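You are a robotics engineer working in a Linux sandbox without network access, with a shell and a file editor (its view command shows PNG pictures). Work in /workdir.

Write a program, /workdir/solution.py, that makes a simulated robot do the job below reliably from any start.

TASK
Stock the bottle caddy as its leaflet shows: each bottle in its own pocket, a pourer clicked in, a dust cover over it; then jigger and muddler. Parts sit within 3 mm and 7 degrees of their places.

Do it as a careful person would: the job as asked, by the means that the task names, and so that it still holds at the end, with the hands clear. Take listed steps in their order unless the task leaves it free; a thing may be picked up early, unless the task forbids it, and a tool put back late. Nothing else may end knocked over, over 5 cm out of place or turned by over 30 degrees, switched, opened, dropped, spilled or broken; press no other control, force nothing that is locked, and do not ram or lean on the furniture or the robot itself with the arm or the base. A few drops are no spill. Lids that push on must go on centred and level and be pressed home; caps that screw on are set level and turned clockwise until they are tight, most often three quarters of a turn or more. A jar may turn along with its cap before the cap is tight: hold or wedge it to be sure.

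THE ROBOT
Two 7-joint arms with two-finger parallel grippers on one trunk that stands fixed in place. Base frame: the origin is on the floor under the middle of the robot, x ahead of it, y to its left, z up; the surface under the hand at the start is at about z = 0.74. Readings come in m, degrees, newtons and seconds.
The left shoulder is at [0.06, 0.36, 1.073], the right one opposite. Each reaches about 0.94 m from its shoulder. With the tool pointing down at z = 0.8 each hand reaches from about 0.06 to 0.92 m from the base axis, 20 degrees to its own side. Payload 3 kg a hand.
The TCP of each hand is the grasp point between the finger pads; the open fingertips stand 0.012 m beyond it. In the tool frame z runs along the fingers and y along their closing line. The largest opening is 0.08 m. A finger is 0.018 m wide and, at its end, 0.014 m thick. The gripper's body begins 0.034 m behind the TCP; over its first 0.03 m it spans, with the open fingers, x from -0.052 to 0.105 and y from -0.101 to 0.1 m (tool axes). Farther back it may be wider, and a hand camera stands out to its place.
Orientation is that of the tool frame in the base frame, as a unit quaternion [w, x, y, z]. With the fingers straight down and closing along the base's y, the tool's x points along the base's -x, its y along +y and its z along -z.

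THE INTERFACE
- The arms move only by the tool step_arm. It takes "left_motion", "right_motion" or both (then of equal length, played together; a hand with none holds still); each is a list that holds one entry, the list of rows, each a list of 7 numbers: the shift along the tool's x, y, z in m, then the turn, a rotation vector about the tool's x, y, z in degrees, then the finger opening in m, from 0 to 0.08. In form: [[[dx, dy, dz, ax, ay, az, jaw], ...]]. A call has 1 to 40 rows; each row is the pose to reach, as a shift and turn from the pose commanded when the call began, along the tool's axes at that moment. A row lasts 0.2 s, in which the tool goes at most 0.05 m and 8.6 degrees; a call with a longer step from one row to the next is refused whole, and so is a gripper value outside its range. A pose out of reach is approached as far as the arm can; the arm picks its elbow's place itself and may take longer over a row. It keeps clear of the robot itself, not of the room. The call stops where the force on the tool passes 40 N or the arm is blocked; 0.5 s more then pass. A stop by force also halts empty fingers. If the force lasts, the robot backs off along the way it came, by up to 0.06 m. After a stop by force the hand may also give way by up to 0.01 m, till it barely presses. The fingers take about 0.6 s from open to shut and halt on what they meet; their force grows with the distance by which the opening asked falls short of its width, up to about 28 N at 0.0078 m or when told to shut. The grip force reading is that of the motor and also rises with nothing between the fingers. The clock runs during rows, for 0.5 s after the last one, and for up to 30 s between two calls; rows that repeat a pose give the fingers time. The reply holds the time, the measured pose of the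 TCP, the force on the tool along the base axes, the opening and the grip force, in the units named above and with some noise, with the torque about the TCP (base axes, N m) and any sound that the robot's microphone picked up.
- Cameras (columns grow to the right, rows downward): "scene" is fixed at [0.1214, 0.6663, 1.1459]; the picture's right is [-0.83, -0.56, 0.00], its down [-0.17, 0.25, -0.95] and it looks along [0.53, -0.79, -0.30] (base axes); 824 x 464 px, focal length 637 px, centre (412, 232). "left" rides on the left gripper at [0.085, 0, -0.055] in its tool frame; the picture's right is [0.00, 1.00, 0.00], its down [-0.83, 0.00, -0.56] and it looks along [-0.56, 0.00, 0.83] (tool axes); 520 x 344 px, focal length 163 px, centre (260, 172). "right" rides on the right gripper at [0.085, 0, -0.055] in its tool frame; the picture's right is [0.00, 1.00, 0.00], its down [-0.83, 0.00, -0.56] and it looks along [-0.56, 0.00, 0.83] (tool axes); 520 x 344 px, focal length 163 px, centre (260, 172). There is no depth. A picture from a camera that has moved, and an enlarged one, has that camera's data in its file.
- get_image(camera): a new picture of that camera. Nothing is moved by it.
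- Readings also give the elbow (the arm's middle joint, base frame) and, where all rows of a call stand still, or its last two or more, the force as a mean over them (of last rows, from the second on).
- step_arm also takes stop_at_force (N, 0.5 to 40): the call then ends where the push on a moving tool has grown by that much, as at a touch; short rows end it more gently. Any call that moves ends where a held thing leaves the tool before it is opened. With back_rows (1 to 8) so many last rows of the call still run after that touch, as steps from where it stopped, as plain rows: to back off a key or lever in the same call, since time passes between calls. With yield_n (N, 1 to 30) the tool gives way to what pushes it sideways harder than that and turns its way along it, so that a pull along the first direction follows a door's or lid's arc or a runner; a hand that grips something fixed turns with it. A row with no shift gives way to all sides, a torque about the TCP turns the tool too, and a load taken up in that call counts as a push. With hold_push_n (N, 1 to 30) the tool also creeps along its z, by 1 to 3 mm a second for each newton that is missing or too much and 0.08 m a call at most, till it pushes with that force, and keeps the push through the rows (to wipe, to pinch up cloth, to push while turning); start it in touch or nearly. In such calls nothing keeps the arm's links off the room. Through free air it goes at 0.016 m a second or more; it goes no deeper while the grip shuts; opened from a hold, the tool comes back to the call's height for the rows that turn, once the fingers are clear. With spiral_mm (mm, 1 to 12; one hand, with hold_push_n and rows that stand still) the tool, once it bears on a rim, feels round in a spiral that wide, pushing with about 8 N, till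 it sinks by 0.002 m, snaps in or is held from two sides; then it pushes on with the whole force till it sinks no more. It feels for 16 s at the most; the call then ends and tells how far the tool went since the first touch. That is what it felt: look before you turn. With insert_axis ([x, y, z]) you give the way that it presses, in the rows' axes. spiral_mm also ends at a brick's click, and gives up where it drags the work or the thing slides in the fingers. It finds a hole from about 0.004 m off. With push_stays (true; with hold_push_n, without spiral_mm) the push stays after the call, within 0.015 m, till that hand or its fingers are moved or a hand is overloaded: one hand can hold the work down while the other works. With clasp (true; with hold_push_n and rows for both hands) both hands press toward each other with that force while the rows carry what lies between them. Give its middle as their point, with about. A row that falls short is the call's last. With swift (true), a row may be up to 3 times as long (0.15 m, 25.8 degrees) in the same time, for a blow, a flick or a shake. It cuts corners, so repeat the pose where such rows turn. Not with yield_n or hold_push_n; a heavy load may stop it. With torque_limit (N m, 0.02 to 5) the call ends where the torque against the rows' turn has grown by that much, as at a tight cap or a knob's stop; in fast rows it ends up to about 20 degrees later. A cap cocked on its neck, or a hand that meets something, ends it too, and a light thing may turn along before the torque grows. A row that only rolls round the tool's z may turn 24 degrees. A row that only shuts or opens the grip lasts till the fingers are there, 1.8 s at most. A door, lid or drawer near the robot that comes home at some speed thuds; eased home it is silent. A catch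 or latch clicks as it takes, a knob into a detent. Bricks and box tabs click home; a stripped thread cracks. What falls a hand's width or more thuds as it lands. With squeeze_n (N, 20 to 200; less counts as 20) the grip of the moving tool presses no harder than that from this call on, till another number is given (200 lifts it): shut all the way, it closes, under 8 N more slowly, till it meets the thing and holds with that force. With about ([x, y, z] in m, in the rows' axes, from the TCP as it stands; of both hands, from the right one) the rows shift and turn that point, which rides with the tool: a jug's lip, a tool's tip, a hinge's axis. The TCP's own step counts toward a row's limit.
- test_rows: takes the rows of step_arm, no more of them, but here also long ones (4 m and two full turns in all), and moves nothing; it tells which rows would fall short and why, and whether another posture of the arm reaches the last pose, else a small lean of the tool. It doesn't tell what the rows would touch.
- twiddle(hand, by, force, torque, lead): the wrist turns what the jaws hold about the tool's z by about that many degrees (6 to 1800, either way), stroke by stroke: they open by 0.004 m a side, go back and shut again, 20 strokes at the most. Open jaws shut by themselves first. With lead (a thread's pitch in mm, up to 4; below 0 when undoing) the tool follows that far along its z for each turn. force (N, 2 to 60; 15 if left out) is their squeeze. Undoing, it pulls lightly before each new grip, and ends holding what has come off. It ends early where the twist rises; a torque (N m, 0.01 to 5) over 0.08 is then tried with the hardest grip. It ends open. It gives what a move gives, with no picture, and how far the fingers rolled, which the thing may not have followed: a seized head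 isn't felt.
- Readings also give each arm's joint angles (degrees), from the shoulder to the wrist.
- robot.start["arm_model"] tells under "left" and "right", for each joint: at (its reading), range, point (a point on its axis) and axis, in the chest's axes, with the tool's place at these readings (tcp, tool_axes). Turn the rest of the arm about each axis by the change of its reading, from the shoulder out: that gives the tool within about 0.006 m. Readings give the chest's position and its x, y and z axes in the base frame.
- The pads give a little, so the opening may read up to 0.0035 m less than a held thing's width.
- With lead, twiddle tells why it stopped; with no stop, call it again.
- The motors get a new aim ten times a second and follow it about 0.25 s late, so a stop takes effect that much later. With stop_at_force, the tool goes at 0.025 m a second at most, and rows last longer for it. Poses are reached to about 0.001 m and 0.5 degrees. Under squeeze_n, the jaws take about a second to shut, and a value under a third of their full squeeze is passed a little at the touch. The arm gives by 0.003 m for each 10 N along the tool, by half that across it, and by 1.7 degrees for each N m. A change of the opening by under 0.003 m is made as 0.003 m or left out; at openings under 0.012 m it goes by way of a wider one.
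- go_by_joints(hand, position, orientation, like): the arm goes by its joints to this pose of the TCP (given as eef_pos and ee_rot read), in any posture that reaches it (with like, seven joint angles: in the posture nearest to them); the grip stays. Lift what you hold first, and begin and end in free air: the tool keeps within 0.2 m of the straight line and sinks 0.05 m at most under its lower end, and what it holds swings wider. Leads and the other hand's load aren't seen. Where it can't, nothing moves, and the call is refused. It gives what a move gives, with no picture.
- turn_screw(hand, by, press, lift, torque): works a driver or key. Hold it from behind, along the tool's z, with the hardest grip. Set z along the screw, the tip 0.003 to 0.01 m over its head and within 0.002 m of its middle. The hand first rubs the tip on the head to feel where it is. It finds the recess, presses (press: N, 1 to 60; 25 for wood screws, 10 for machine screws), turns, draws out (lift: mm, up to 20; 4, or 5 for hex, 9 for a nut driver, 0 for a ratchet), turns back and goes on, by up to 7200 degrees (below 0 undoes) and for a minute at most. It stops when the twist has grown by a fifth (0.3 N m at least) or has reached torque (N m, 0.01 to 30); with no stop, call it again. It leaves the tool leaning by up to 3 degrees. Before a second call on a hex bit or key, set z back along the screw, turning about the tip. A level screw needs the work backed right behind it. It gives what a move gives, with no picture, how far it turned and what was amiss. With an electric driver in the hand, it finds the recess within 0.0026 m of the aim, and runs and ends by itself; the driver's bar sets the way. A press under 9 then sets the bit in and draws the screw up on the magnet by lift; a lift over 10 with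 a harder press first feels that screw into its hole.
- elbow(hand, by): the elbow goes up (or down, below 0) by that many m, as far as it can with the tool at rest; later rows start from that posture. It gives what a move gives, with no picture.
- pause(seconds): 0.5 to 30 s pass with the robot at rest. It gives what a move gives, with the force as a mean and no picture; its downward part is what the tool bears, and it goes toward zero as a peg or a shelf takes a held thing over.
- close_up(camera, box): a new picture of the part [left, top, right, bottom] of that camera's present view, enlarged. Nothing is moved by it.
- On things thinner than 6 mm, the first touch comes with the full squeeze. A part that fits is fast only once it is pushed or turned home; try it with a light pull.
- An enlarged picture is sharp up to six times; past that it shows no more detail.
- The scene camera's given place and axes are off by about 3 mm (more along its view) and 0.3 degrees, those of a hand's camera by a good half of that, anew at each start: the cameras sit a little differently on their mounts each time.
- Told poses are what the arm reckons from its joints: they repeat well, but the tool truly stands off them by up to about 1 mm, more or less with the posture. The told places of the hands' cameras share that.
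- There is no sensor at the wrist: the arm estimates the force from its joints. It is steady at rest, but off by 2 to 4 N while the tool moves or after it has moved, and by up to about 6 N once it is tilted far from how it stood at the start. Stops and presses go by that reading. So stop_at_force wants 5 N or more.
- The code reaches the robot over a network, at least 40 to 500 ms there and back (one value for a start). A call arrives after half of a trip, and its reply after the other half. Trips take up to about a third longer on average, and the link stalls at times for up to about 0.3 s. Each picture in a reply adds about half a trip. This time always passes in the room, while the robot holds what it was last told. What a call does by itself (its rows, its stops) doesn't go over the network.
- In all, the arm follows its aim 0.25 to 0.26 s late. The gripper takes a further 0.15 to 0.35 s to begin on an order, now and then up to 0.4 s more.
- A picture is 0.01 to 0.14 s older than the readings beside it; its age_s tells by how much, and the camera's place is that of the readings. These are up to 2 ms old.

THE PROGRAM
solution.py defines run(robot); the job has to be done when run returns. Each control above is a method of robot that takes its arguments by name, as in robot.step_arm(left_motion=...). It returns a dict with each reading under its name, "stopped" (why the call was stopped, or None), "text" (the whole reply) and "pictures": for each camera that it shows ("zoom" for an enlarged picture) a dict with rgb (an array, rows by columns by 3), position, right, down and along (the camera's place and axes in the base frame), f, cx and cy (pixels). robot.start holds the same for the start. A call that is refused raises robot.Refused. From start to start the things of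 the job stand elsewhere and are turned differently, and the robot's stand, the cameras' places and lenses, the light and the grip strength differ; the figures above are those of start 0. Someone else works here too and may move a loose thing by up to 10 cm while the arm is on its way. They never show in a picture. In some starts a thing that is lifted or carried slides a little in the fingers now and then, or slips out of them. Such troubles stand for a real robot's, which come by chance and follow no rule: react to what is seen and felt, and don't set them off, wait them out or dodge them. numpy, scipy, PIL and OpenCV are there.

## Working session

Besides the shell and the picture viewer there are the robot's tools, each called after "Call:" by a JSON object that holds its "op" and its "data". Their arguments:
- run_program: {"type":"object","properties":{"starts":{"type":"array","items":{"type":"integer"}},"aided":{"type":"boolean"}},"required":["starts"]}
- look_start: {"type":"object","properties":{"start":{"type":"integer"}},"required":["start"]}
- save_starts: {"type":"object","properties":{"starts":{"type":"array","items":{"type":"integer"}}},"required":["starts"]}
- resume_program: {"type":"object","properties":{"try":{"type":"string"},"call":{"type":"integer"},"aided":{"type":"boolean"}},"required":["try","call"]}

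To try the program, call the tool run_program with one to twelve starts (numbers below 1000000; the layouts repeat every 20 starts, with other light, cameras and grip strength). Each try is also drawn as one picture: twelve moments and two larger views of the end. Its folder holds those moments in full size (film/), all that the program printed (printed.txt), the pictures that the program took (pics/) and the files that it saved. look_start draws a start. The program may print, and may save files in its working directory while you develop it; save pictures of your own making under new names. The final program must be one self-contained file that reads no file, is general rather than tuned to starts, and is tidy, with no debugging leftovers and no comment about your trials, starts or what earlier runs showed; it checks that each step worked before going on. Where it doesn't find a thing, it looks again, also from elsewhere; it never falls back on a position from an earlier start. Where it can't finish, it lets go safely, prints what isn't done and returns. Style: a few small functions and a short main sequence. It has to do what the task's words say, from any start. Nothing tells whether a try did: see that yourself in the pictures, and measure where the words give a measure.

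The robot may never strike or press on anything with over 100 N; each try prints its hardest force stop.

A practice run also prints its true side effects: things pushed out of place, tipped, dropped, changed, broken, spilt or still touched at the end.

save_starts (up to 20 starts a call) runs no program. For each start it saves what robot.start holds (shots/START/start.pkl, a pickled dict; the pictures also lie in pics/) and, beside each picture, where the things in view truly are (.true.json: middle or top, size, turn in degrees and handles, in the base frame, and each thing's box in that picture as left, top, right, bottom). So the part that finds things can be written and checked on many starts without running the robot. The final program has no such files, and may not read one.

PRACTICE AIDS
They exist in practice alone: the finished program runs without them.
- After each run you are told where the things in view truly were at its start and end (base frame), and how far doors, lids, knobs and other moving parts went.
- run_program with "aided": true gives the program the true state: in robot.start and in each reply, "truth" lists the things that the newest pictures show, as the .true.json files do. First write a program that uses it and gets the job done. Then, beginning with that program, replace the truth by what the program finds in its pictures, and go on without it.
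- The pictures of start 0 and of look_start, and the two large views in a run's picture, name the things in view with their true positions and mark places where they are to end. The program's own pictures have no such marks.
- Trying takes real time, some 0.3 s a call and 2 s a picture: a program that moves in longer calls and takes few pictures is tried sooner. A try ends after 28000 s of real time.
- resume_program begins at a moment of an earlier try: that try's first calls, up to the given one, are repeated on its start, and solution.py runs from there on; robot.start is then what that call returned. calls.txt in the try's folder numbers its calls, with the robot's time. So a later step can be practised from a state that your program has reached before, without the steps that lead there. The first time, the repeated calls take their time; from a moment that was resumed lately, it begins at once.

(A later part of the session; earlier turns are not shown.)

```bash
cd /workdir/src && cat a_base.py b_shapes.py c_sight.py
```

```text
"""Stocks the bottle caddy: bottles, pourers, dust covers, then jigger and muddler.

Lengths are in m (shape tables in mm), angles in degrees, poses are 4 x 4 matrices in the base frame.
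A thing's pose has its origin in the middle of its foot and its z along its axis.
"""
import collections
import contextlib
import copy
import itertools

import cv2
import numpy as np
from numpy.linalg import inv
from scipy.spatial.transform import Rotation

TABLE = 0.74
X, Y, Z = np.eye(3)


class Trouble(Exception):
    """A step did not go as planned."""


class Lost(Trouble):
    """A thing is not where it was thought to be."""


def note(*words):
    """DEV"""


def shift(x, y=None, z=None):
    """A move by a vector or by three numbers; an array of vectors gives an array of poses."""
    vectors = np.asarray(x if y is None else (x, y, z))
    poses = np.tile(np.eye(4), (*vectors.shape[:-1], 1, 1))
    poses[..., :3, 3] = vectors
    return poses


def turn(axis, degrees):
    """Rotation about an axis through the origin; an array of angles gives an array of poses."""
    vectors = np.multiply.outer(np.radians(degrees), axis)
    poses = np.tile(np.eye(4), (*vectors.shape[:-1], 1, 1))
    poses[..., :3, :3] = Rotation.from_rotvec(vectors.reshape(-1, 3)).as_matrix().reshape(*vectors.shape, 3)
    return poses


def apply(pose, points):
    return np.asarray(points) @ np.swapaxes(pose[..., :3, :3], -1, -2) + pose[..., None, :3, 3]


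def dot(a, b):
    return np.einsum("...i,...i->...", a, b)


def length(vector):
    return np.sqrt(dot(vector, vector))


def unit(vector):
    return vector / (length(vector)[..., None] + 1e-12)


def angle(a, b):
    return np.degrees(np.arccos(np.clip(dot(unit(a), unit(b)), -1, 1)))


def nearest_spin(pose, other):
    """A pose turned about its z so that it differs least from another."""
    local = inv(pose) @ other
    return pose @ turn(Z, np.degrees(np.arctan2(local[1, 0] - local[0, 1], local[0, 0] + local[1, 1])))


def above(pose, height):
    return shift(height * Z) @ pose


def grid(xs, ys, z=TABLE):
    return np.stack(np.broadcast_arrays(np.asarray(xs)[:, None], np.asarray(ys), z), -1)


def surroundings(points, margin=0.01):
    return (points[:, None] + margin * np.array([X, Y, -X, -Y])).reshape(-1, 3)


SPIN_ANGLES = np.r_[0:180:15, -180:0:15]
SPINS = turn(Z, SPIN_ANGLES)


# ---------------------------------------------------------------- the shapes of the things

class Shape:
    """The edges and colours by which a thing is known, and the space that it fills."""

    def __init__(self):
        self.edges = np.zeros((0, 13))  # point, tangent, the normals of both faces, whether drawn by colour or shade
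        self.limbs = np.zeros((0, 8))   # slices of round surfaces: middle, step along the axis, radius, slope
        self.discs = []                 # slices that can hide other edges: middle, radius
        self.spots = []                 # point, colour
        self.solids = []                # convex clouds of points

    def lathe(self, profile, drawn=(), at=(0, 0, 0), step=7):
        """Adds a round body. The profile's (height, radius) go up its outside and down its inside."""
        profile = np.array([(profile[0][0], 0), *profile, (profile[-1][0], 0)]) / 1000
        at, steps = np.array(at) / 1000, np.diff(profile, axis=0)
        for k, (height, radius) in enumerate(profile[1:-1]):
            before, after = unit(steps[k]), unit(steps[k + 1])
            if before[0] * after[1] - before[1] * after[0] < 1e-6:
                self.rim(at + height * Z, Z, radius, before, after, k in drawn, step)
                self.discs.append((at + height * Z, radius))
            if steps[k + 1][0] > 0:
                self.tube(at + height * Z, at + profile[k + 2][0] * Z, radius, profile[k + 2][1], step)
        return self

    def rim(self, middle, axis, radius, before, after, drawn, step):
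        """Adds a circular edge between two stretches of a profile."""
        count = max(10, int(2000 * np.pi * radius / step))
        out = turn(axis, np.arange(count) * 360 / count)[:, :3, 1]
        self.edges = np.r_[self.edges, np.c_[middle + radius * out, np.cross(axis, out) * 2 * np.pi * radius / count,
                                             before[0] * out - before[1] * axis, after[0] * out - after[1] * axis, [drawn] * count]]
        return self

    def tube(self, start, end, first, last, step):
        span = length(end - start)
        count = int(np.ceil(1000 * span / step))
        share = (np.arange(count)[:, None] + 0.5) / count
        self.limbs = np.r_[self.limbs, np.c_[start + share * (end - start), [(end - start) / count] * count,
                                             first + share * (last - first), [(last - first) / span] * count]]
        out = turn(Z, np.arange(0, 360, 30))[:, :3, 0]
        self.solids.append(np.r_[start + first * out, end + last * out])
        return self

    def slab(self, corners, thickness=0, step=12):
        """Adds a plate, given its upper face's corners counterclockwise."""
        corners = np.array(corners) / 1000
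        for a, b in zip(corners, np.roll(corners, -1, 0)):
            count = int(np.ceil(1000 * length(b - a) / step))
            points = a + (np.arange(count)[:, None] + 0.5) / count * (b - a)
            for depth, face in ((0, Z), (thickness / 1000, -Z)):
                rest = [*(b - a) / count, *face, *np.cross(unit(b - a), Z), 0]
                self.edges = np.r_[self.edges, np.c_[points - depth * Z, [rest] * count]]
        self.solids.append(corners)
        return self

    def cloud(self):
        return np.concatenate(self.solids)

    def sketch(self):
        """The shape with a third of its outline, for a quick search."""
        sketch = copy.copy(self)
        sketch.edges, sketch.limbs = self.edges[::3], self.limbs[::3]
        return sketch

    def top(self, height):
        """The shape with only the outline above a height."""
        top = copy.copy(self)
        top.edges, top.limbs = (rows[rows[:, 2] > height] for rows in (self.edges, self.limbs))
        return top

    def turned(self, spin):
        """The shape turned about its axis."""
        turned = copy.copy(self)
        turned.edges, turned.limbs = (np.c_[apply(spin, rows[:, :count].reshape(-1, 3)).reshape(-1, count), rows[:, count:]]
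                                      for rows, count in ((self.edges, 12), (self.limbs, 6)))
        return turned

    def holding(self, other, place):
        """The shape as it looks with another one standing at a place."""
        both = copy.copy(self)
        both.edges, both.limbs = (np.r_[mine, theirs + np.pad(place, (0, theirs.shape[1] - 3))]
                                  for mine, theirs in ((self.edges, other.edges), (self.limbs, other.limbs)))
        both.discs = self.discs + [(middle + place, radius) for middle, radius in other.discs]
        both.spots = [spot for spot in self.spots if length((spot[0] - place)[:2]) > 0.01]
        both.spots += [(point + place, colour) for point, colour in other.spots]
        return both

    def paint(self, colour, *points):
        self.spots += [(np.array(point) / 1000, colour) for point in points]
        return self

    def outline(self, eyes):
        """Points, tangents and visibility of the edges that show from each eye (all in the shape's frame)."""
        eyes, edges, limbs = eyes[:, None], self.edges, self.limbs
        first, second = (dot(edges[:, k:k + 3], eyes - edges[:, :3]) > 0 for k in (6, 9))
        shown = [(first != second) | (first & (edges[:, 12] > 0))]
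        points, tangents = ([np.broadcast_to(edges[:, k:k + 3], (*first.shape, 3))] for k in (0, 3))
        axis, sight = unit(limbs[:, 3:6]), eyes - limbs[:, :3]
        across = sight - dot(sight, axis)[..., None] * axis
        cos = ((limbs[:, 6] + limbs[:, 7] * dot(sight, axis)) / (length(across) + 1e-9))[..., None]
        for side in (-1, 1):
            out = cos * unit(across) + side * np.sqrt(np.clip(1 - cos ** 2, 0, 1)) * np.cross(axis, unit(across))
            points.append(limbs[:, :3] + limbs[:, 6:7] * out)
            tangents.append((axis + limbs[:, 7:8] * out) * length(limbs[:, 3:6])[:, None])
            shown.append(abs(cos[..., 0]) < 1)
        points, tangents, shown = (np.concatenate(part, 1) for part in (points, tangents, shown))
        rays = eyes - points
        for middle, radius in self.discs:
            way = (middle[2] - points[..., 2]) / (rays[..., 2] + 1e-12)
            shown &= (way < 1e-3) | (length(points + way[..., None] * rays - middle) > radius - 0.0002)
        return points, tangents, shown


def rectangle(depth, width, z, x=0, y=0):
    return [(x + a * depth / 2, y + b * width / 2, z) for a, b in ((-1, -1), (1, -1), (1, 1), (-1, 1))]


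def on_axis(*heights):
    return [(0, 0, height) for height in heights]


def ring(foot, top, radius):
    """The profile of a socket with a chamfered mouth."""
    return [(foot, radius), (top, radius), (top - 2.5, radius - 2.4), (foot, radius - 2.4)]


def bottle(colour, drawn, *heights):
    profile = [(0, 24), (36, 24), (39, 24), (88, 24), (90, 24), (100.5, 24), (126, 12.4), (155, 12.4),
               (155, 15.5), (160, 15.5), (160, 10.2), (140, 10.2)]
    return Shape().lathe(profile, drawn).paint(colour, *on_axis(*heights))


BOTTLES = ("rum", "cacao", "banana", "curacao")
POCKETS = dict(zip(BOTTLES, [(38.1, y, 16) for y in (111, 37, -37, -111)]))
SEATS = {**POCKETS, "jigger": (-45, 74, 16), "muddler": (-45, -74, 16)}
MUDDLER_STAND = (60, 0, 10)


def caddy():
    shape = Shape().slab(rectangle(146.7, 302.1, 16), 14.6)
    for (x, y, z), colour in zip(POCKETS.values(), ("white", None, "yellow", "blue")):
        shape.lathe(ring(z, 47.8, 28.2), (1,), (x, y, 0), 9).paint("black", (x, y, 43))
        if colour:
            shape.slab(rectangle(13.6, 56.5, z, 1.4, y), step=6).paint(colour, (1.4, y - 25, z), (1.4, y + 25, z))
    shape.lathe(ring(16, 24, 21.2), (1,), (*SEATS["jigger"][:2], 0))
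    return shape.lathe(ring(16, 50, 15.5), (1,), (*SEATS["muddler"][:2], 0))


def block():
    shape = Shape().slab(rectangle(168.3, 109, 10), 10)
    for x, y in itertools.product((-50, 5), (-28, 28)):
        shape.lathe(ring(10, 27.7, 13.7), (1,), (x, y, 0))
    shape.lathe(ring(10, 39.6, 17.5), (1,), (*MUDDLER_STAND[:2], 0))
    return shape.paint("wood", *itertools.product((-76, -22, 34, 76), (-46, 46), [10]))


def leaflet():
    shape = Shape().slab([(0, -211, 2), (149, -211, 266), (149, 211, 266), (0, 211, 2)])
    shape.solids = [np.array(rectangle(4, 422, min(1.78 * x + 6, 266), x)) / 1000 for x in range(2, 200, 4)]
    return shape.paint("white", *[(x, y, 1.78 * x) for x in (8, 60, 140) for y in (-200, 200)])


def table():
    """The front right corner of the table. Walls stand at its right and back; its left part belongs to another job."""
    shape = Shape().slab(rectangle(543, 900, 0, 271.5, 450), step=10)
    shape.edges = shape.edges[(shape.edges[:, :2] < (0.54, 0.89)).all(1)]
    shape.solids = np.array([rectangle(2000, 300, 2000, 0, -168), rectangle(300, 3000, 2000, 700, 1000),
                             rectangle(290, 200, 80, 175, 935), rectangle(500, 700, 260, 280, 1380)]) / 1000
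    return shape.paint("any", (250, 250, 0))


def pourer(cork):
    """A pourer as far as it looks the same from all sides, given its cork's profile."""
    profile = [(1, 5.7), *cork, (22, 8.2), (22, 12), (27, 12.5), (32, 12.3), (35.3, 10.4), (35.3, 4.4)]
    shape = Shape().lathe(profile, (len(cork) + 2, len(cork) + 5), step=3).tube(0.0353 * Z, 0.054 * Z, 0.0044, 0.0037, 3)
    shape.solids += Shape().tube(0.054 * Z, 0.074 * Z, 0.004, 0.01, 3).solids
    return shape.paint("black", *on_axis(4, 10, 16)).paint("light", *on_axis(28))


def spout():
    """A pourer as it looks close up: with fins on its cork, and a spout that is bent toward x."""
    fins = [corner for height in (6.3, 11.3, 16.3) for corner in ((height - 1.3, 5.7), (height, 8.8), (height + 0.7, 5.7))]
    start, knee, tip = np.array([(0.5, 0, 54), (2.4, 0, 63.4), (7.6, 0, 73.3)]) / 1000
    shape = pourer([*fins, (19.5, 8.2)]).tube(start, knee, 0.0037, 0.0032, 1.5).tube(knee, tip, 0.0032, 0.0025, 1.5)
    return shape.rim(tip, unit(tip - knee), 0.0025, (1, 0), (0, -1), True, 0.6)


SHAPES = {
    "rum": bottle("cream", (1, 4, 10), 45, 62, 80),
    "cacao": bottle("brown", (2, 3, 10), 20, 62, 105, 140),
    "banana": bottle("yellow", (2, 3, 10), 20, 62, 105, 140),
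    "curacao": bottle("blue", (2, 3, 10), 20, 62, 105, 140),
    "cover": Shape().lathe([(0, 16), (59.4, 15.7)], step=5).paint("red", *on_axis(8, 30, 52)),
    "jigger": Shape().lathe([(0, 17.8), (30, 9), (74.5, 20.5), (74.5, 19.3), (32, 8)], (2,), step=5)
                     .paint("brass", *on_axis(8, 30, 55)),
    "muddler": Shape().lathe([(0, 12), (34, 12.2), (85, 7.8), (125, 10.9), (135, 7)], step=5)
                      .paint("wood", *on_axis(45, 70, 95, 122)),
    "pourer": pourer([(6, 8.2)]),
    "spout": spout(),
    "caddy": caddy(),
    "block": block(),
    "leaflet": leaflet(),
    "other leaflet": leaflet(),
    "table": table(),
}

# ---------------------------------------------------------------- finding things in pictures

COLOURS = {  # ranges of log(red / green), log(blue / green) and log(brightness)
    "red": ((0.7, 3), (-1.1, 0), (3.2, 6)),
    "brown": ((0.35, 1), (-0.9, -0.2), (0, 3.6)),
    "yellow": ((0.1, 0.45), (-4, -1.2), (3.4, 6)),
    "blue": ((-3, -0.1), (0.15, 3), (2.5, 6)),
    "brass": ((0.1, 0.9), (-4, -0.9), (2.8, 6)),
    "wood": ((0.16, 0.45), (-1.25, -0.38), (3.7, 6)),
    "black": ((-0.1, 0.3), (-0.35, 0.1), (0, 3.4)),
    "white": ((-0.05, 0.15), (-0.3, 0), (4.7, 6)),
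    "light": ((-0.3, 0.5), (-1.3, 0.3), (3.7, 6)),
    "cream": ((-0.03, 0.17), (-0.38, -0.08), (3.4, 6)),
    "any": ((-9, 9), (-9, 9), (0, 9)),
}
HINT, FAIR, SURE = 0.06, 0.08, 0.15  # the scores from which a thing may be there, a large one is there, any one is there
ALIKE = 0.12  # the least likeness at which a close picture shows a thing
DIPS = shift(0.03 * Z) @ turn(Y, [0, 15, -15]) @ shift(-0.03 * Z)  # a lying pourer rocks on its collar


def sample(image, pixels):
    """The image's values at pixel places, zero outside it."""
    flat = (pixels.reshape(-1, 2) - 0.5).astype(np.float32)
    padded = np.pad(flat, ((0, -len(flat) % 512), (0, 0))).reshape(-1, 512, 2)
    values = cv2.remap(image, padded, None, cv2.INTER_LINEAR)
    return values.reshape(-1, *image.shape[2:])[:len(flat)].reshape(*pixels.shape[:-1], *image.shape[2:])


def edge_field(rgb):
    """Thin ridges along all edges, about 1 high; their two parts tell the doubled angle of the edge's normal."""
    image = cv2.GaussianBlur(rgb.astype(np.float32), (0, 0), 1)
    gx, gy = cv2.Scharr(image, -1, 1, 0), cv2.Scharr(image, -1, 0, 1)
    xx, yy, xy = dot(gx, gx), dot(gy, gy), dot(gx, gy)
    strength = np.sqrt(xx + yy) + 1e-6
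    peak = cv2.dilate(strength, np.ones((3, 3)))
    rise = peak - cv2.erode(strength, np.ones((7, 7)))
    gain = (strength / peak) ** 6 * (rise / peak) ** 2 * rise ** 2 / (rise ** 2 + (3 * np.percentile(strength, 30)) ** 2)
    return np.dstack([xx - yy, 2 * xy]) * (gain / strength ** 2)[..., None]


class Camera:
    """How a camera truly sits on its mount."""

    def __init__(self):
        self.mount = np.eye(4)


class View:
    """One picture, with what is worked out from it."""

    def __init__(self, picture, camera):
        self.camera, self.rgb, self.f = camera, picture["rgb"], picture["f"]
        self.centre, self.size = np.array([picture["cx"], picture["cy"]]), self.rgb.shape[1::-1]
        self.told = np.r_[np.array([picture[key] for key in ("right", "down", "along", "position")]).T, [[0, 0, 0, 1]]]
        self.edges = edge_field(self.rgb)
        self.soft_edges = 2 * cv2.GaussianBlur(self.edges, (0, 0), 1.6)
        red, green, blue = np.log(cv2.GaussianBlur(self.rgb, (0, 0), 0.8) + np.float32(6)).transpose(2, 0, 1)
        self.tones = np.dstack([red - green, blue - green, (red + green + blue) / 3])

    @property
    def pose(self):
        return self.told @ self.camera.mount

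    def pixels(self, points):
        """Where points in the camera's frame show, and whether that is inside the picture."""
        pixels = self.centre + self.f * points[..., :2] / np.maximum(points[..., 2:], 0.01)
        return pixels, ((pixels > 2) & (pixels < np.subtract(self.size, 2))).all(-1)

    def project(self, points):
        return self.pixels((points - self.pose[:3, 3]) @ self.pose[:3, :3])

    def takes_in(self, middles, radius):
        """Whether any of a ball round each of these points is in the picture."""
        local, half = (middles - self.pose[:3, 3]) @ self.pose[:3, :3], np.divide(self.size, 2)
        return (abs(self.pixels(local)[0] - half) < half + self.f * radius / np.maximum(local[:, 2:], 0.01)).all(1)

    def outline(self, shape, poses):
        """The shape's edges at these poses: points in the camera's frame, pixels, normals, lengths in pixels."""
        local = inv(self.pose) @ poses
        points, tangents, shown = shape.outline(inv(local)[:, :3, 3])
        pixels, inside = self.pixels(apply(local, points))
        along = self.pixels(apply(local, points + tangents))[0] - pixels
        return apply(local, points), pixels, unit(along)[..., ::-1] * (1, -1), length(along) * (shown & inside)


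def edge_match(field, pixels, normals):
    x, y = np.moveaxis(normals, -1, 0)
    return np.clip(dot(sample(field, pixels), np.stack([x * x - y * y, 2 * x * y], -1)), -1, 1)


def edge_evidence(view, shape, poses):
    _, pixels, normals, spans = view.outline(shape, poses)
    return dot(spans, edge_match(view.soft_edges, pixels, normals)) / 30, spans.sum(-1) / 30


def colour_evidence(view, shape, poses):
    pixels, inside = view.project(apply(poses, np.array([point for point, _ in shape.spots])))
    tones = sample(view.tones, pixels)
    excess = (tones - np.clip(tones, *np.transpose([COLOURS[name] for _, name in shape.spots], (2, 0, 1)))) / (0.07, 0.12, 0.2)
    return dot(inside, np.exp(-dot(excess, excess))), inside.sum(-1)


def agreement(evidence, shape, poses, views):
    """The share of the shape's outline or colours that the pictures bear out at each pose."""
    tally, cloud = np.zeros((2, len(poses))), shape.cloud()
    middles, radius = apply(poses, cloud.mean(0)[None])[:, 0], length(cloud - cloud.mean(0)).max()
    for view in views:
        near = np.flatnonzero(view.takes_in(middles, radius))
        for start in range(0, len(near), 1000):
            part = near[start:start + 1000]
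            tally[:, part] += evidence(view, shape, poses[part])
    return tally[0] / (tally[1] + 1)


def score(shape, pose, views):
    edges, colours = (agreement(evidence, shape, pose[None], views)[0] for evidence in (edge_evidence, colour_evidence))
    return edges * np.sqrt(colours)


def likeness(shape, pose, views):
    """Like the score, but by the outline alone: close up, the hand's shadow changes colours."""
    return agreement(edge_evidence, shape, pose[None], views)[0]


def best_fit(shape, poses, views, freedom):
    """Fits a shape from each of some poses, and gives the best likeness and its pose."""
    fits = [fit(shape, pose, views, freedom, 0.002) for pose in poses]
    return max(((likeness(shape, pose, views), pose) for pose in fits), key=lambda match: match[0])


def likeliest(shape, poses, views, count=3):
    """The few poses at which the outline matches best."""
    poses = poses.reshape(-1, 4, 4)
    return poses[np.argsort(-agreement(edge_evidence, shape, poses, views))[:count]]


def search(shape, poses, views, count=1, keep=25000):
    """The best matches of a shape near the given poses, best first: score and fitted pose."""
    poses = poses.reshape(-1, 4, 4)
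    colours = agreement(colour_evidence, shape, poses, views)
    best = np.argsort(-colours)[:min(keep, (colours >= 0.35 * colours.max()).sum())]
    poses, found = poses[best], []
    values = agreement(edge_evidence, shape.sketch(), poses, views) * np.sqrt(colours[best])
    middles = apply(poses, shape.cloud().mean(0)[None])[:, 0]
    while len(found) < count + 3 and values.max() > 0:
        best = np.argmax(values)
        pose = fit(shape, poses[best], views, resting(shape, poses[best]))
        found.append((score(shape, pose, views), pose))
        values[length(middles - middles[best]) < 0.03] = 0
    return sorted(found, key=lambda match: -match[0])[:count]


def fit(shape, pose, views, freedom, reach=0.003, calibrate=False):
    """Draws the shape's outline onto the edges that lie within about `reach` of it.

    Each row of freedom is a likely step (shift, turn in radians) in the shape's frame.
    With calibrate, the mount of the views' camera is fitted too."""
    mount = np.diag([0.002] * 3 + [0.003] * 3)[:6 * calibrate]
    gone = np.zeros(len(freedom) + len(mount))
    views = [view for view in views if view.outline(shape, pose[None])[3].any()] or views[:1]
    for spread in np.geomspace(reach, 0.0002, 10):
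        weight, pull = np.eye(len(gone)), -gone
        for view in views:
            points, pixels, normals, spans = (part[0] for part in view.outline(shape, pose[None]))
            points, pixels, normals, spans = (part[spans > 0] for part in (points, pixels, normals, spans))
            if not len(points):
                continue
            scale = view.f / points[:, 2:]
            blur = np.maximum(spread * scale, 1)
            offsets = np.linspace(-2.5, 2.5, 41) * blur
            match = edge_match(view.edges, pixels[:, None] + offsets[..., None] * normals[:, None], normals[:, None])
            match = np.maximum(match, 0) ** 2 * np.exp(-0.5 * (offsets / blur) ** 2)
            trust = match.max(1) * np.minimum(spans, 8) / 8 / blur[:, 0] ** 2
            push = scale * np.c_[normals, -dot(normals, points[:, :2]) / points[:, 2]]
            local = inv(view.pose) @ pose
            effect = np.c_[np.c_[push @ local[:3, :3], np.cross(points - local[:3, 3], push) @ local[:3, :3]] @ freedom.T,
                           -np.c_[push, np.cross(points, push)] @ mount.T]
            weight = weight + effect.T * trust @ effect
            pull = pull + effect.T * trust @ (dot(match, offsets) / (match.sum(1) + 1e-9))
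        step = np.linalg.solve(weight, pull)
        gone += step
        pose = pose @ twist(step[:len(freedom)] @ freedom)
        views[0].camera.mount = views[0].camera.mount @ twist(step[len(freedom):] @ mount)
    return pose


def twist(step):
    return shift(step[:3]) @ turn(step[3:], np.degrees(1))


def freedom(frame, shifts, turns):
    """Likely steps along (mm) and about (degrees) the axes of a frame that is given in the shape's own."""
    axes = frame[:3, :3].T
    steps = np.block([[axes, np.zeros((3, 3))], [np.cross(frame[:3, 3], axes), axes]])
    return steps * np.r_[np.divide(shifts, 1000), np.radians(turns)][:, None]


def resting(shape, pose):
    """The freedom of a thing on a level surface. One that lies may also dip at either end."""
    if abs(pose[2, 2]) > 0.7:
        return freedom(np.eye(4), (4, 4, 0), (0, 0, 4))
    frame = shift(apply(pose, shape.cloud()).mean(0)) @ turn(Z, np.degrees(np.arctan2(pose[1, 2], pose[0, 2])))
    return freedom(inv(pose) @ frame, (4, 4, 0.7), (0, 8, 4))


def locate(thing, views):
    """Corrects the pose of a thing that close pictures show within a centimetre of it; gives the likeness, or else 0."""
    shape, steps, pivot = SHAPES[thing.kind], np.arange(-0.01, 0.011, 0.002), shift(thing.middle())
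    turns = turn(Z, [0] if thing.stands() else np.arange(-16, 17, 4))
    poses = shift(grid(steps, steps, 0).reshape(-1, 1, 3)) @ pivot @ turns @ inv(pivot) @ thing.pose
    value, pose = best_fit(shape, likeliest(shape, poses, views), views, resting(shape, thing.pose))
    if thing.kind == "pourer":
        starts = (pose @ DIPS[:, None] @ SPINS[::3]).reshape(-1, 4, 4)
        value, rolled = best_fit(SHAPES["spout"], starts, views, freedom(shift(0.03 * Z), (1, 1, 2), (4, 4, 15)))
        pose = nearest_spin(rolled, pose)
        shape = SHAPES["spout"].turned(inv(pose) @ rolled)
    note("spot", thing, value, pose)
    if value < ALIKE * (1 if thing.kind == "pourer" else 1.4):
        return 0
    thing.pose, thing.shape = pose, shape
    return value
```

```bash
cd /workdir/src && cat e_arm.py f_space.py
```

```text
# ---------------------------------------------------------------- the arms

DOWN = turn(Y, 180)
EMPTY = 0.004  # fingers that shut to less than this hold nothing


def box(low, high):
    """Points on the faces of a box (corners in mm)."""
    points = np.stack(np.meshgrid(*[np.linspace(a, b, int((b - a) / 10) + 2) for a, b in zip(low, high)]), -1).reshape(-1, 3)
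    return points[((points == low) | (points == high)).any(1)] / 1000


PALM = np.r_[box((-20, -92, -47), (20, 92, -34)), box((-20, -101, -125), (20, 101, -45)), box((-34, -60, -125), (34, 60, -60)),
             box((34, -6, -91), (72, 6, -58)), box((70, -15, -70), (100, 15, -40)), box((-52, -15, -81), (-20, 15, -45))]
FOREARM = np.array([(-0.28, 0), (-0.21, 0), (-0.15, 0.055), (0, 0.075), (0, 0)])  # along the axes of joints 5 and 6
FINGER = np.r_[box((-9, 0, -12), (9, 14, 12)), box((-10, 0, -34), (10, 22, -16))]


def hand(jaw):
    """Points on the hand, in the tool's frame."""
    return np.r_[PALM, FINGER + jaw / 2 * Y, -(FINGER + jaw / 2 * Y) * (1, 1, -1)]


class Arm:
    """One arm with its gripper and camera."""

    def __init__(self, robot, side):
        self.robot, self.side, self.camera = robot, side, Camera()
        self.read(robot.start)
        self.aim, self.jaw = self.pose, min(self.width, 0.08)
        self.load = self.hold = self.way = None  # the thing in the fingers, its pose in the tool's frame, how it was taken
        model, chest = robot.start["arm_model"][side], shift(robot.start["chest position"])
        chest[:3, :3] = np.transpose(robot.start["chest axes"])
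        self.pivots, self.axes = apply(chest, model["point"]), unit(model["axis"] @ chest[:3, :3].T)
        self.home, self.home_pose = np.array(model["at"]), self.pose
        self.low, self.high = np.transpose(model["range"]) + [[10, 10, 10, 28, 10, 10, 8], [-10] * 6 + [-8]]
        self.lens = View(robot.start["pictures"][side], self.camera)
        self.lens.told = inv(self.pose) @ self.lens.told
        self.set_berth(0.5 if side == "left" else -0.36)

    def set_berth(self, y):
        """Chooses where the arm waits while the other one works."""
        self.berth = shift(0.3, y, 1.15) @ DOWN
        self.rest = self.solve(self.berth[None])[0][0]
        self.berth_solids = [self.links(self.rest[None])[0], surroundings(apply(self.berth, hand(0.08)), 0.05)]

    def read(self, reply, still=False):
        self.reply, self.still, self.joints = reply, still, np.array(reply[self.side + "_joint angles"])
        self.width, self.force = reply[self.side + "_gripper_width"], np.array(reply[self.side + "_force"])
        self.pose = shift(reply[self.side + "_eef_pos"])
        self.pose[:3, :3] = Rotation.from_quat(np.roll(reply[self.side + "_ee_rot"], -1)).as_matrix()

    def forward(self, joints):
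        """Tool poses, and a point and the direction of each joint's axis, for rows of joint angles."""
        motion, pivots, axes = np.tile(np.eye(4), (len(joints), 1, 1)), [], []
        for pivot, axis, change in zip(self.pivots, self.axes, (joints - self.home).T):
            pivots.append(motion[:, :3, :3] @ pivot + motion[:, :3, 3])
            axes.append(motion[:, :3, :3] @ axis)
            motion = motion @ shift(pivot) @ turn(axis, change) @ shift(-pivot)
        return motion @ self.home_pose, np.stack(pivots, 1), np.stack(axes, 1)

    def links(self, joints):
        """Points on the elbow, forearm and wrist, for rows of joint angles."""
        tool, pivots, axes = self.forward(joints)
        elbow = pivots[:, 3:4] + [[0.058], [-0.058], [0]] * axes[:, 3:4]
        forearm = pivots[:, 4:5] + (FOREARM * (self.axes[0, 2], 1)) @ axes[:, 4:6]  # the left arm's axes are mirrored
        chain = np.concatenate([elbow, forearm, apply(tool, np.outer((-0.25, -0.15), Z))], 1)
        shares = np.linspace(0, 1, 4)[:, None, None, None]
        spine = np.concatenate(chain[:, :-1] * shares + chain[:, 1:] * (1 - shares), 1)
        ball = 0.06 * unit(np.array(list(itertools.product((-1, 0, 1), (-1, 0, 1), (-1, 0)))))
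        return (spine[:, :, None] + ball).reshape(len(joints), spine.shape[1] * len(ball), 3)

    def body(self, joints):
        """Points on the forearm, the hand and its load (which may slide down a little), for rows of joint angles."""
        tool, load = self.forward(joints)[0], apply(self.hold, self.load.shape.cloud()) if self.load else np.zeros((0, 3))
        return np.concatenate([self.links(joints), apply(tool, hand(self.width)), apply(tool, load) - 0.015 * Z], 1)

    def solve(self, poses, seed=None):
        """Joint angles for each pose, with the elbow up or near the seed, and whether they reach it."""
        joints = np.zeros((len(poses), 7)) + ([0, 20, 0, 100, 0, 60, -45] if seed is None else seed)
        if seed is None:
            outward = poses[:, :3, 3] - self.pivots[0]
            joints[:, 0] = np.degrees(np.arctan2(outward[:, 1], outward[:, 0])) * self.axes[0, 2]
        for count in range(30):
            tool, pivots, axes = self.forward(joints)
            error = np.c_[poses[:, :3, 3] - tool[:, :3, 3], 0.2 * Rotation.from_matrix(
                poses[:, :3, :3] @ np.swapaxes(tool[:, :3, :3], 1, 2)).as_rotvec()]
            effect = np.concatenate([np.cross(axes, tool[:, None, :3, 3] - pivots), 0.2 * axes], 2)
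            tidy = -np.radians(joints) * [0, 0, 0.4, 0, 0.1, 0, 0] * (seed is None and count < 24)
            wanted = error - np.einsum("nji,nj->ni", effect, tidy)
            step = tidy + (effect @ np.linalg.solve(np.swapaxes(effect, 1, 2) @ effect + 1e-4 * np.eye(6), wanted[..., None]))[..., 0]
            joints += np.degrees(step / np.maximum(1, abs(step).max(1, keepdims=True) / 0.5))
            joints[:, :6] = np.clip(joints[:, :6], self.low[:6], self.high[:6])
            if seed is None:
                joints[:, 6] = (joints[:, 6] + 225) % 360 - 225
            elif abs(step).max() < 1e-4:
                break
        return joints, (length(error) < 5e-4) & (joints[:, 6] > self.low[6]) & (joints[:, 6] < self.high[6])

    def strain(self, joints):
        """Grows from 0 as joints come near their limits."""
        return (np.clip(1 - np.minimum(joints - self.low, self.high - joints) / 25, 0, 1) ** 2).sum(-1)

    def aims_at(self, pose):
        return np.allclose(self.aim, pose, atol=1e-4)

    def swing(self, pose, joints):
        """Goes to a pose by the joints, in short stages, and tells whether nothing stopped it."""
        stages = np.linspace(self.joints, joints, 2 + int(abs(joints - self.joints).max() / 60))[1:]
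        for stage, like in zip([*self.forward(stages)[0][:-1], pose], stages):
            quaternion = np.roll(Rotation.from_matrix(stage[:3, :3]).as_quat(), 1)
            note("swing", self, like)
            self.read(self.robot.go_by_joints(hand=self.side, position=stage[:3, 3].tolist(),
                                              orientation=quaternion.tolist(), like=like.tolist()))
            self.aim = self.pose if self.reply["stopped"] else stage
            if self.reply["stopped"]:
                return False
        return True

    def move(self, pose=None, jaw=None, speed=0.1, rest=0, **options):
        """Goes straight to a pose and tells whether nothing stopped it."""
        pose, self.jaw = self.aim if pose is None else pose, self.jaw if jaw is None else jaw
        step = inv(self.aim) @ pose
        step = np.r_[step[:3, 3], Rotation.from_matrix(step[:3, :3]).as_rotvec(degrees=True)]
        count = int(np.clip(np.ceil(max(length(step[:3]) / speed / 0.2, length(step[3:]) / 7)), 1, 40 - rest))
        rows = [[*(step * min(k / count, 1)).tolist(), self.jaw] for k in range(1, count + rest + 1)]
        self.read(self.robot.step_arm(**{self.side + "_motion": [rows]}, **options))
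        self.aim = self.pose if self.reply["stopped"] else pose
        return not self.reply["stopped"]

    def lower(self, pose):
        """Goes gently down to a pose, or till it touches, and tells how far above the pose it came to rest."""
        for _ in range(3):
            if self.move(pose, speed=0.025, rest=2, stop_at_force=10) or length(self.force) > 5:
                break
        note("lower", self, pose)
        return self.pose[2, 3] - pose[2, 3]

    def wait(self, seconds):
        self.read(self.robot.pause(seconds=seconds), still=True)

    def look(self, points=None):
        """A picture of the camera's whole view, or enlarged round some points."""
        if not self.still:
            self.wait(0.5)
        self.aim = self.pose
        if points is None:
            picture = self.robot.get_image(camera=self.side)["pictures"][self.side]
        else:
            size = np.array(self.lens.size)
            pixels = np.clip(self.lens.project(apply(inv(self.pose), points))[0], 0, size)
            half = size / 2 * np.clip(np.max((np.ptp(pixels, axis=0) + 8) / size), 1 / 6, 1)
            middle = np.clip((pixels.min(0) + pixels.max(0)) / 2, half, size - half)
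            corners = [round(value) for value in (*(middle - half), *(middle + half))]
            picture = self.robot.close_up(camera=self.side, box=corners)["pictures"]["zoom"]
        return View({**picture, "position": (self.pose @ self.lens.told)[:3, 3]}, self.camera)

    def sees(self, point, pose):
        """Whether, with the tool at a pose, a point lies in the part of the picture that the fingers leave free."""
        pixel, inside = self.lens.project(apply(inv(pose), [point])[0])
        return inside and pixel[1] < 0.6 * self.lens.size[1]


# ---------------------------------------------------------------- free space and travel

class Thing:
    def __init__(self, kind, pose, stocked=False):
        self.kind, self.shape, self.pose, self.stocked = kind, SHAPES[kind], pose, stocked

    def stands(self):
        return self.pose[2, 2] > 0.7

    def cloud(self):
        return apply(self.pose, self.shape.cloud())

    def middle(self):
        return apply(self.pose, [self.shape.cloud()[:, 2].max() / 2 * Z])[0]

    def solids(self):
        return [apply(self.pose, solid) for solid in self.shape.solids]


class Space:
    """Maps of the height up to which some solids fill the room, grown by several margins."""
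    CELL, CORNER, SIZE, MARGINS = 0.002, np.array([-0.2, -0.9]), np.array([750, 900]), (0.002, 0.006, 0.012, 0.02)

    def __init__(self, solids):
        heights = np.zeros(self.SIZE[::-1], np.float32)
        for solid in sorted(solids, key=lambda solid: solid[:, 2].max()):
            cv2.fillConvexPoly(heights, cv2.convexHull(self.cells(solid)), solid[:, 2].max())
        discs = [cv2.getStructuringElement(cv2.MORPH_ELLIPSE, (2 * round(margin / self.CELL) + 1,) * 2) for margin in self.MARGINS]
        self.levels = np.dstack([np.maximum(cv2.dilate(heights, disc) + margin - self.MARGINS[0], TABLE)
                                 for disc, margin in zip(discs, self.MARGINS)])

    def cells(self, points):
        return np.round((points[..., :2] - self.CORNER) / self.CELL).astype(np.int32)

    def heights(self, points):
        cells = np.clip(self.cells(points), 0, self.SIZE - 1)
        return self.levels[cells[..., 1], cells[..., 0]]

    def intrusions(self, points):
        """How many of each set of points lie within each margin of something."""
        return (self.heights(points) > points[..., 2:]).sum(-2)


def crowding(close):
    return np.sqrt(close).mean(-1) / 2


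def rate(arm, space, poses, jaw, rise=0.15, margin=0):
    """The cost of each tool pose, infinite where the arm can't come straight down to it, and its joint angles."""
    costs, joints, free = np.full(len(poses), np.inf), np.zeros((len(poses), 7)), np.arange(len(poses))
    for points in (hand(jaw)[::23], hand(jaw)):
        close = space.intrusions(apply(poses[free], points))
        free, close = free[close[:, margin] == 0], close[close[:, margin] == 0]
    if len(free):
        low, reached = arm.solve(poses[free])
        high, raised = arm.solve(shift(rise * Z) @ poses[free], low)
        close = close + space.intrusions(arm.links(low))
        cost = crowding(close) + arm.strain(low) + arm.strain(high)
        costs[free], joints[free] = np.where(reached & raised & (close[:, margin] == 0), cost, np.inf), low
    return costs, joints


def off_the_walls(bench, pose):
    """A pose moved out of the room's corner until the hand is free to turn."""
    spine, (back, right) = apply(pose, np.outer((0, -0.12), Z)), bench.corner
    return shift(min(0, back - 0.14 - spine[:, 0].max()), max(0, right + 0.14 - spine[:, 1].min()), 0) @ pose


def climbs(bench, arm, pose, joints, heights):
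    """For each height the stops straight above a pose and off the walls, as far as the arm gets, with their joint angles."""
    top = pose, joints
    for height in heights:
        wanted = above(pose, max(0, height - pose[2, 3]))
        poses = np.array([wanted, off_the_walls(bench, wanted)])
        postures, reached = arm.solve(poses, top[1])
        top = (poses[0], postures[0]) if reached[0] else top
        yield top, (poses[1], postures[1]) if reached.all() else top


def halfway(arm, first, last):
    """A stop on the straight line between two stops, or none."""
    joints = (first[1][None] + last[1]) / 2
    pose = arm.forward(joints)[0]
    pose[0, :3, 3] = (first[0][:3, 3] + last[0][:3, 3]) / 2
    joints, reached = arm.solve(pose, joints)
    return list(zip(pose[reached], joints[reached]))


def routes(bench, arm, pose, joints):
    """Ways to a pose, the lowest first: straight up and off the walls, across by the joints, and in again."""
    heights = np.arange(min(arm.aim[2, 3], pose[2, 3], 1.2), 1.25, 0.03)
    for vias in (lambda *ends: [], halfway, lambda *ends: [(arm.berth, arm.rest)]):
        for up, down in zip(climbs(bench, arm, arm.aim, arm.joints, heights), climbs(bench, arm, pose, joints, heights)):
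            yield list(zip(*up, *vias(arm, up[1], down[1]), *down[::-1]))


def risk(arm, space, floor, postures):
    """How closely a route skims things and walls, or how far it swings under a floor; infinite if it meets anything."""
    legs = [np.linspace(a, b, 3 + int(abs(b - a).max() / 1.5)) for a, b in zip(postures, postures[1:])]
    body, swing = arm.body(np.concatenate(legs)), slice(len(legs[0]), -len(legs[-1]))
    heights = space.heights(body)
    close, tall = heights > body[..., 2:], heights > 1.1
    if close[..., 0].sum(1).max() > close[0, :, 0].sum():
        return np.inf
    return (4 * crowding((close & ~tall).sum(1).max(0)) + crowding((close & tall).sum(1)[swing].max(0))
            + 30 * max(0, floor - body[swing, :, 2].min()))


def travel(bench, arm, pose, joints):
    """Brings the tool to a pose in free air: clear of all that is known, and higher than any thing that may be moved."""
    if pose is not arm.berth:
        park(bench, bench.other(arm))
    space, least = bench.space(arm, arm.load), np.inf
    floor = 0.02 + max((thing.cloud()[:, 2].max() for thing in bench.loose() if thing is not arm.load), default=TABLE)
    for route in routes(bench, arm, pose, joints):
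        value = risk(arm, space, floor, route[1])
        if value < least - 0.3:
            least, (stops, postures) = value, route
        if least <= 0.3:
            break
    if least == np.inf:
        raise Trouble(f"no free way for the {arm.side} arm")
    if not follow(arm, stops, postures) or not (arm.aims_at(pose) or arm.lower(pose) < 0.006):
        raise Trouble(f"the {arm.side} arm was stopped on its way: {arm.reply['stopped']}")


def follow(arm, stops, postures):
    """Takes a route's first two and last legs straight and the others by the joints; tells whether nothing stopped it."""
    return all(arm.swing(stop, joints) if 2 <= k < len(stops) - 1 else arm.aims_at(stop) or arm.move(stop)
               for k, (stop, joints) in enumerate(zip(stops, postures)))


def go(bench, arm, poses):
    """Goes to the first of these poses that the arm can take, and tells whether there was one."""
    costs, joints = rate(arm, bench.space(arm, arm.load), poses, 0.08, rise=0, margin=-1)
    if np.isfinite(costs).any():
        first = np.argmax(np.isfinite(costs))
        travel(bench, arm, poses[first], joints[first])
    return np.isfinite(costs).any()


def park(bench, arm):
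    if not arm.aims_at(arm.berth):
        travel(bench, arm, arm.berth, arm.rest)
```

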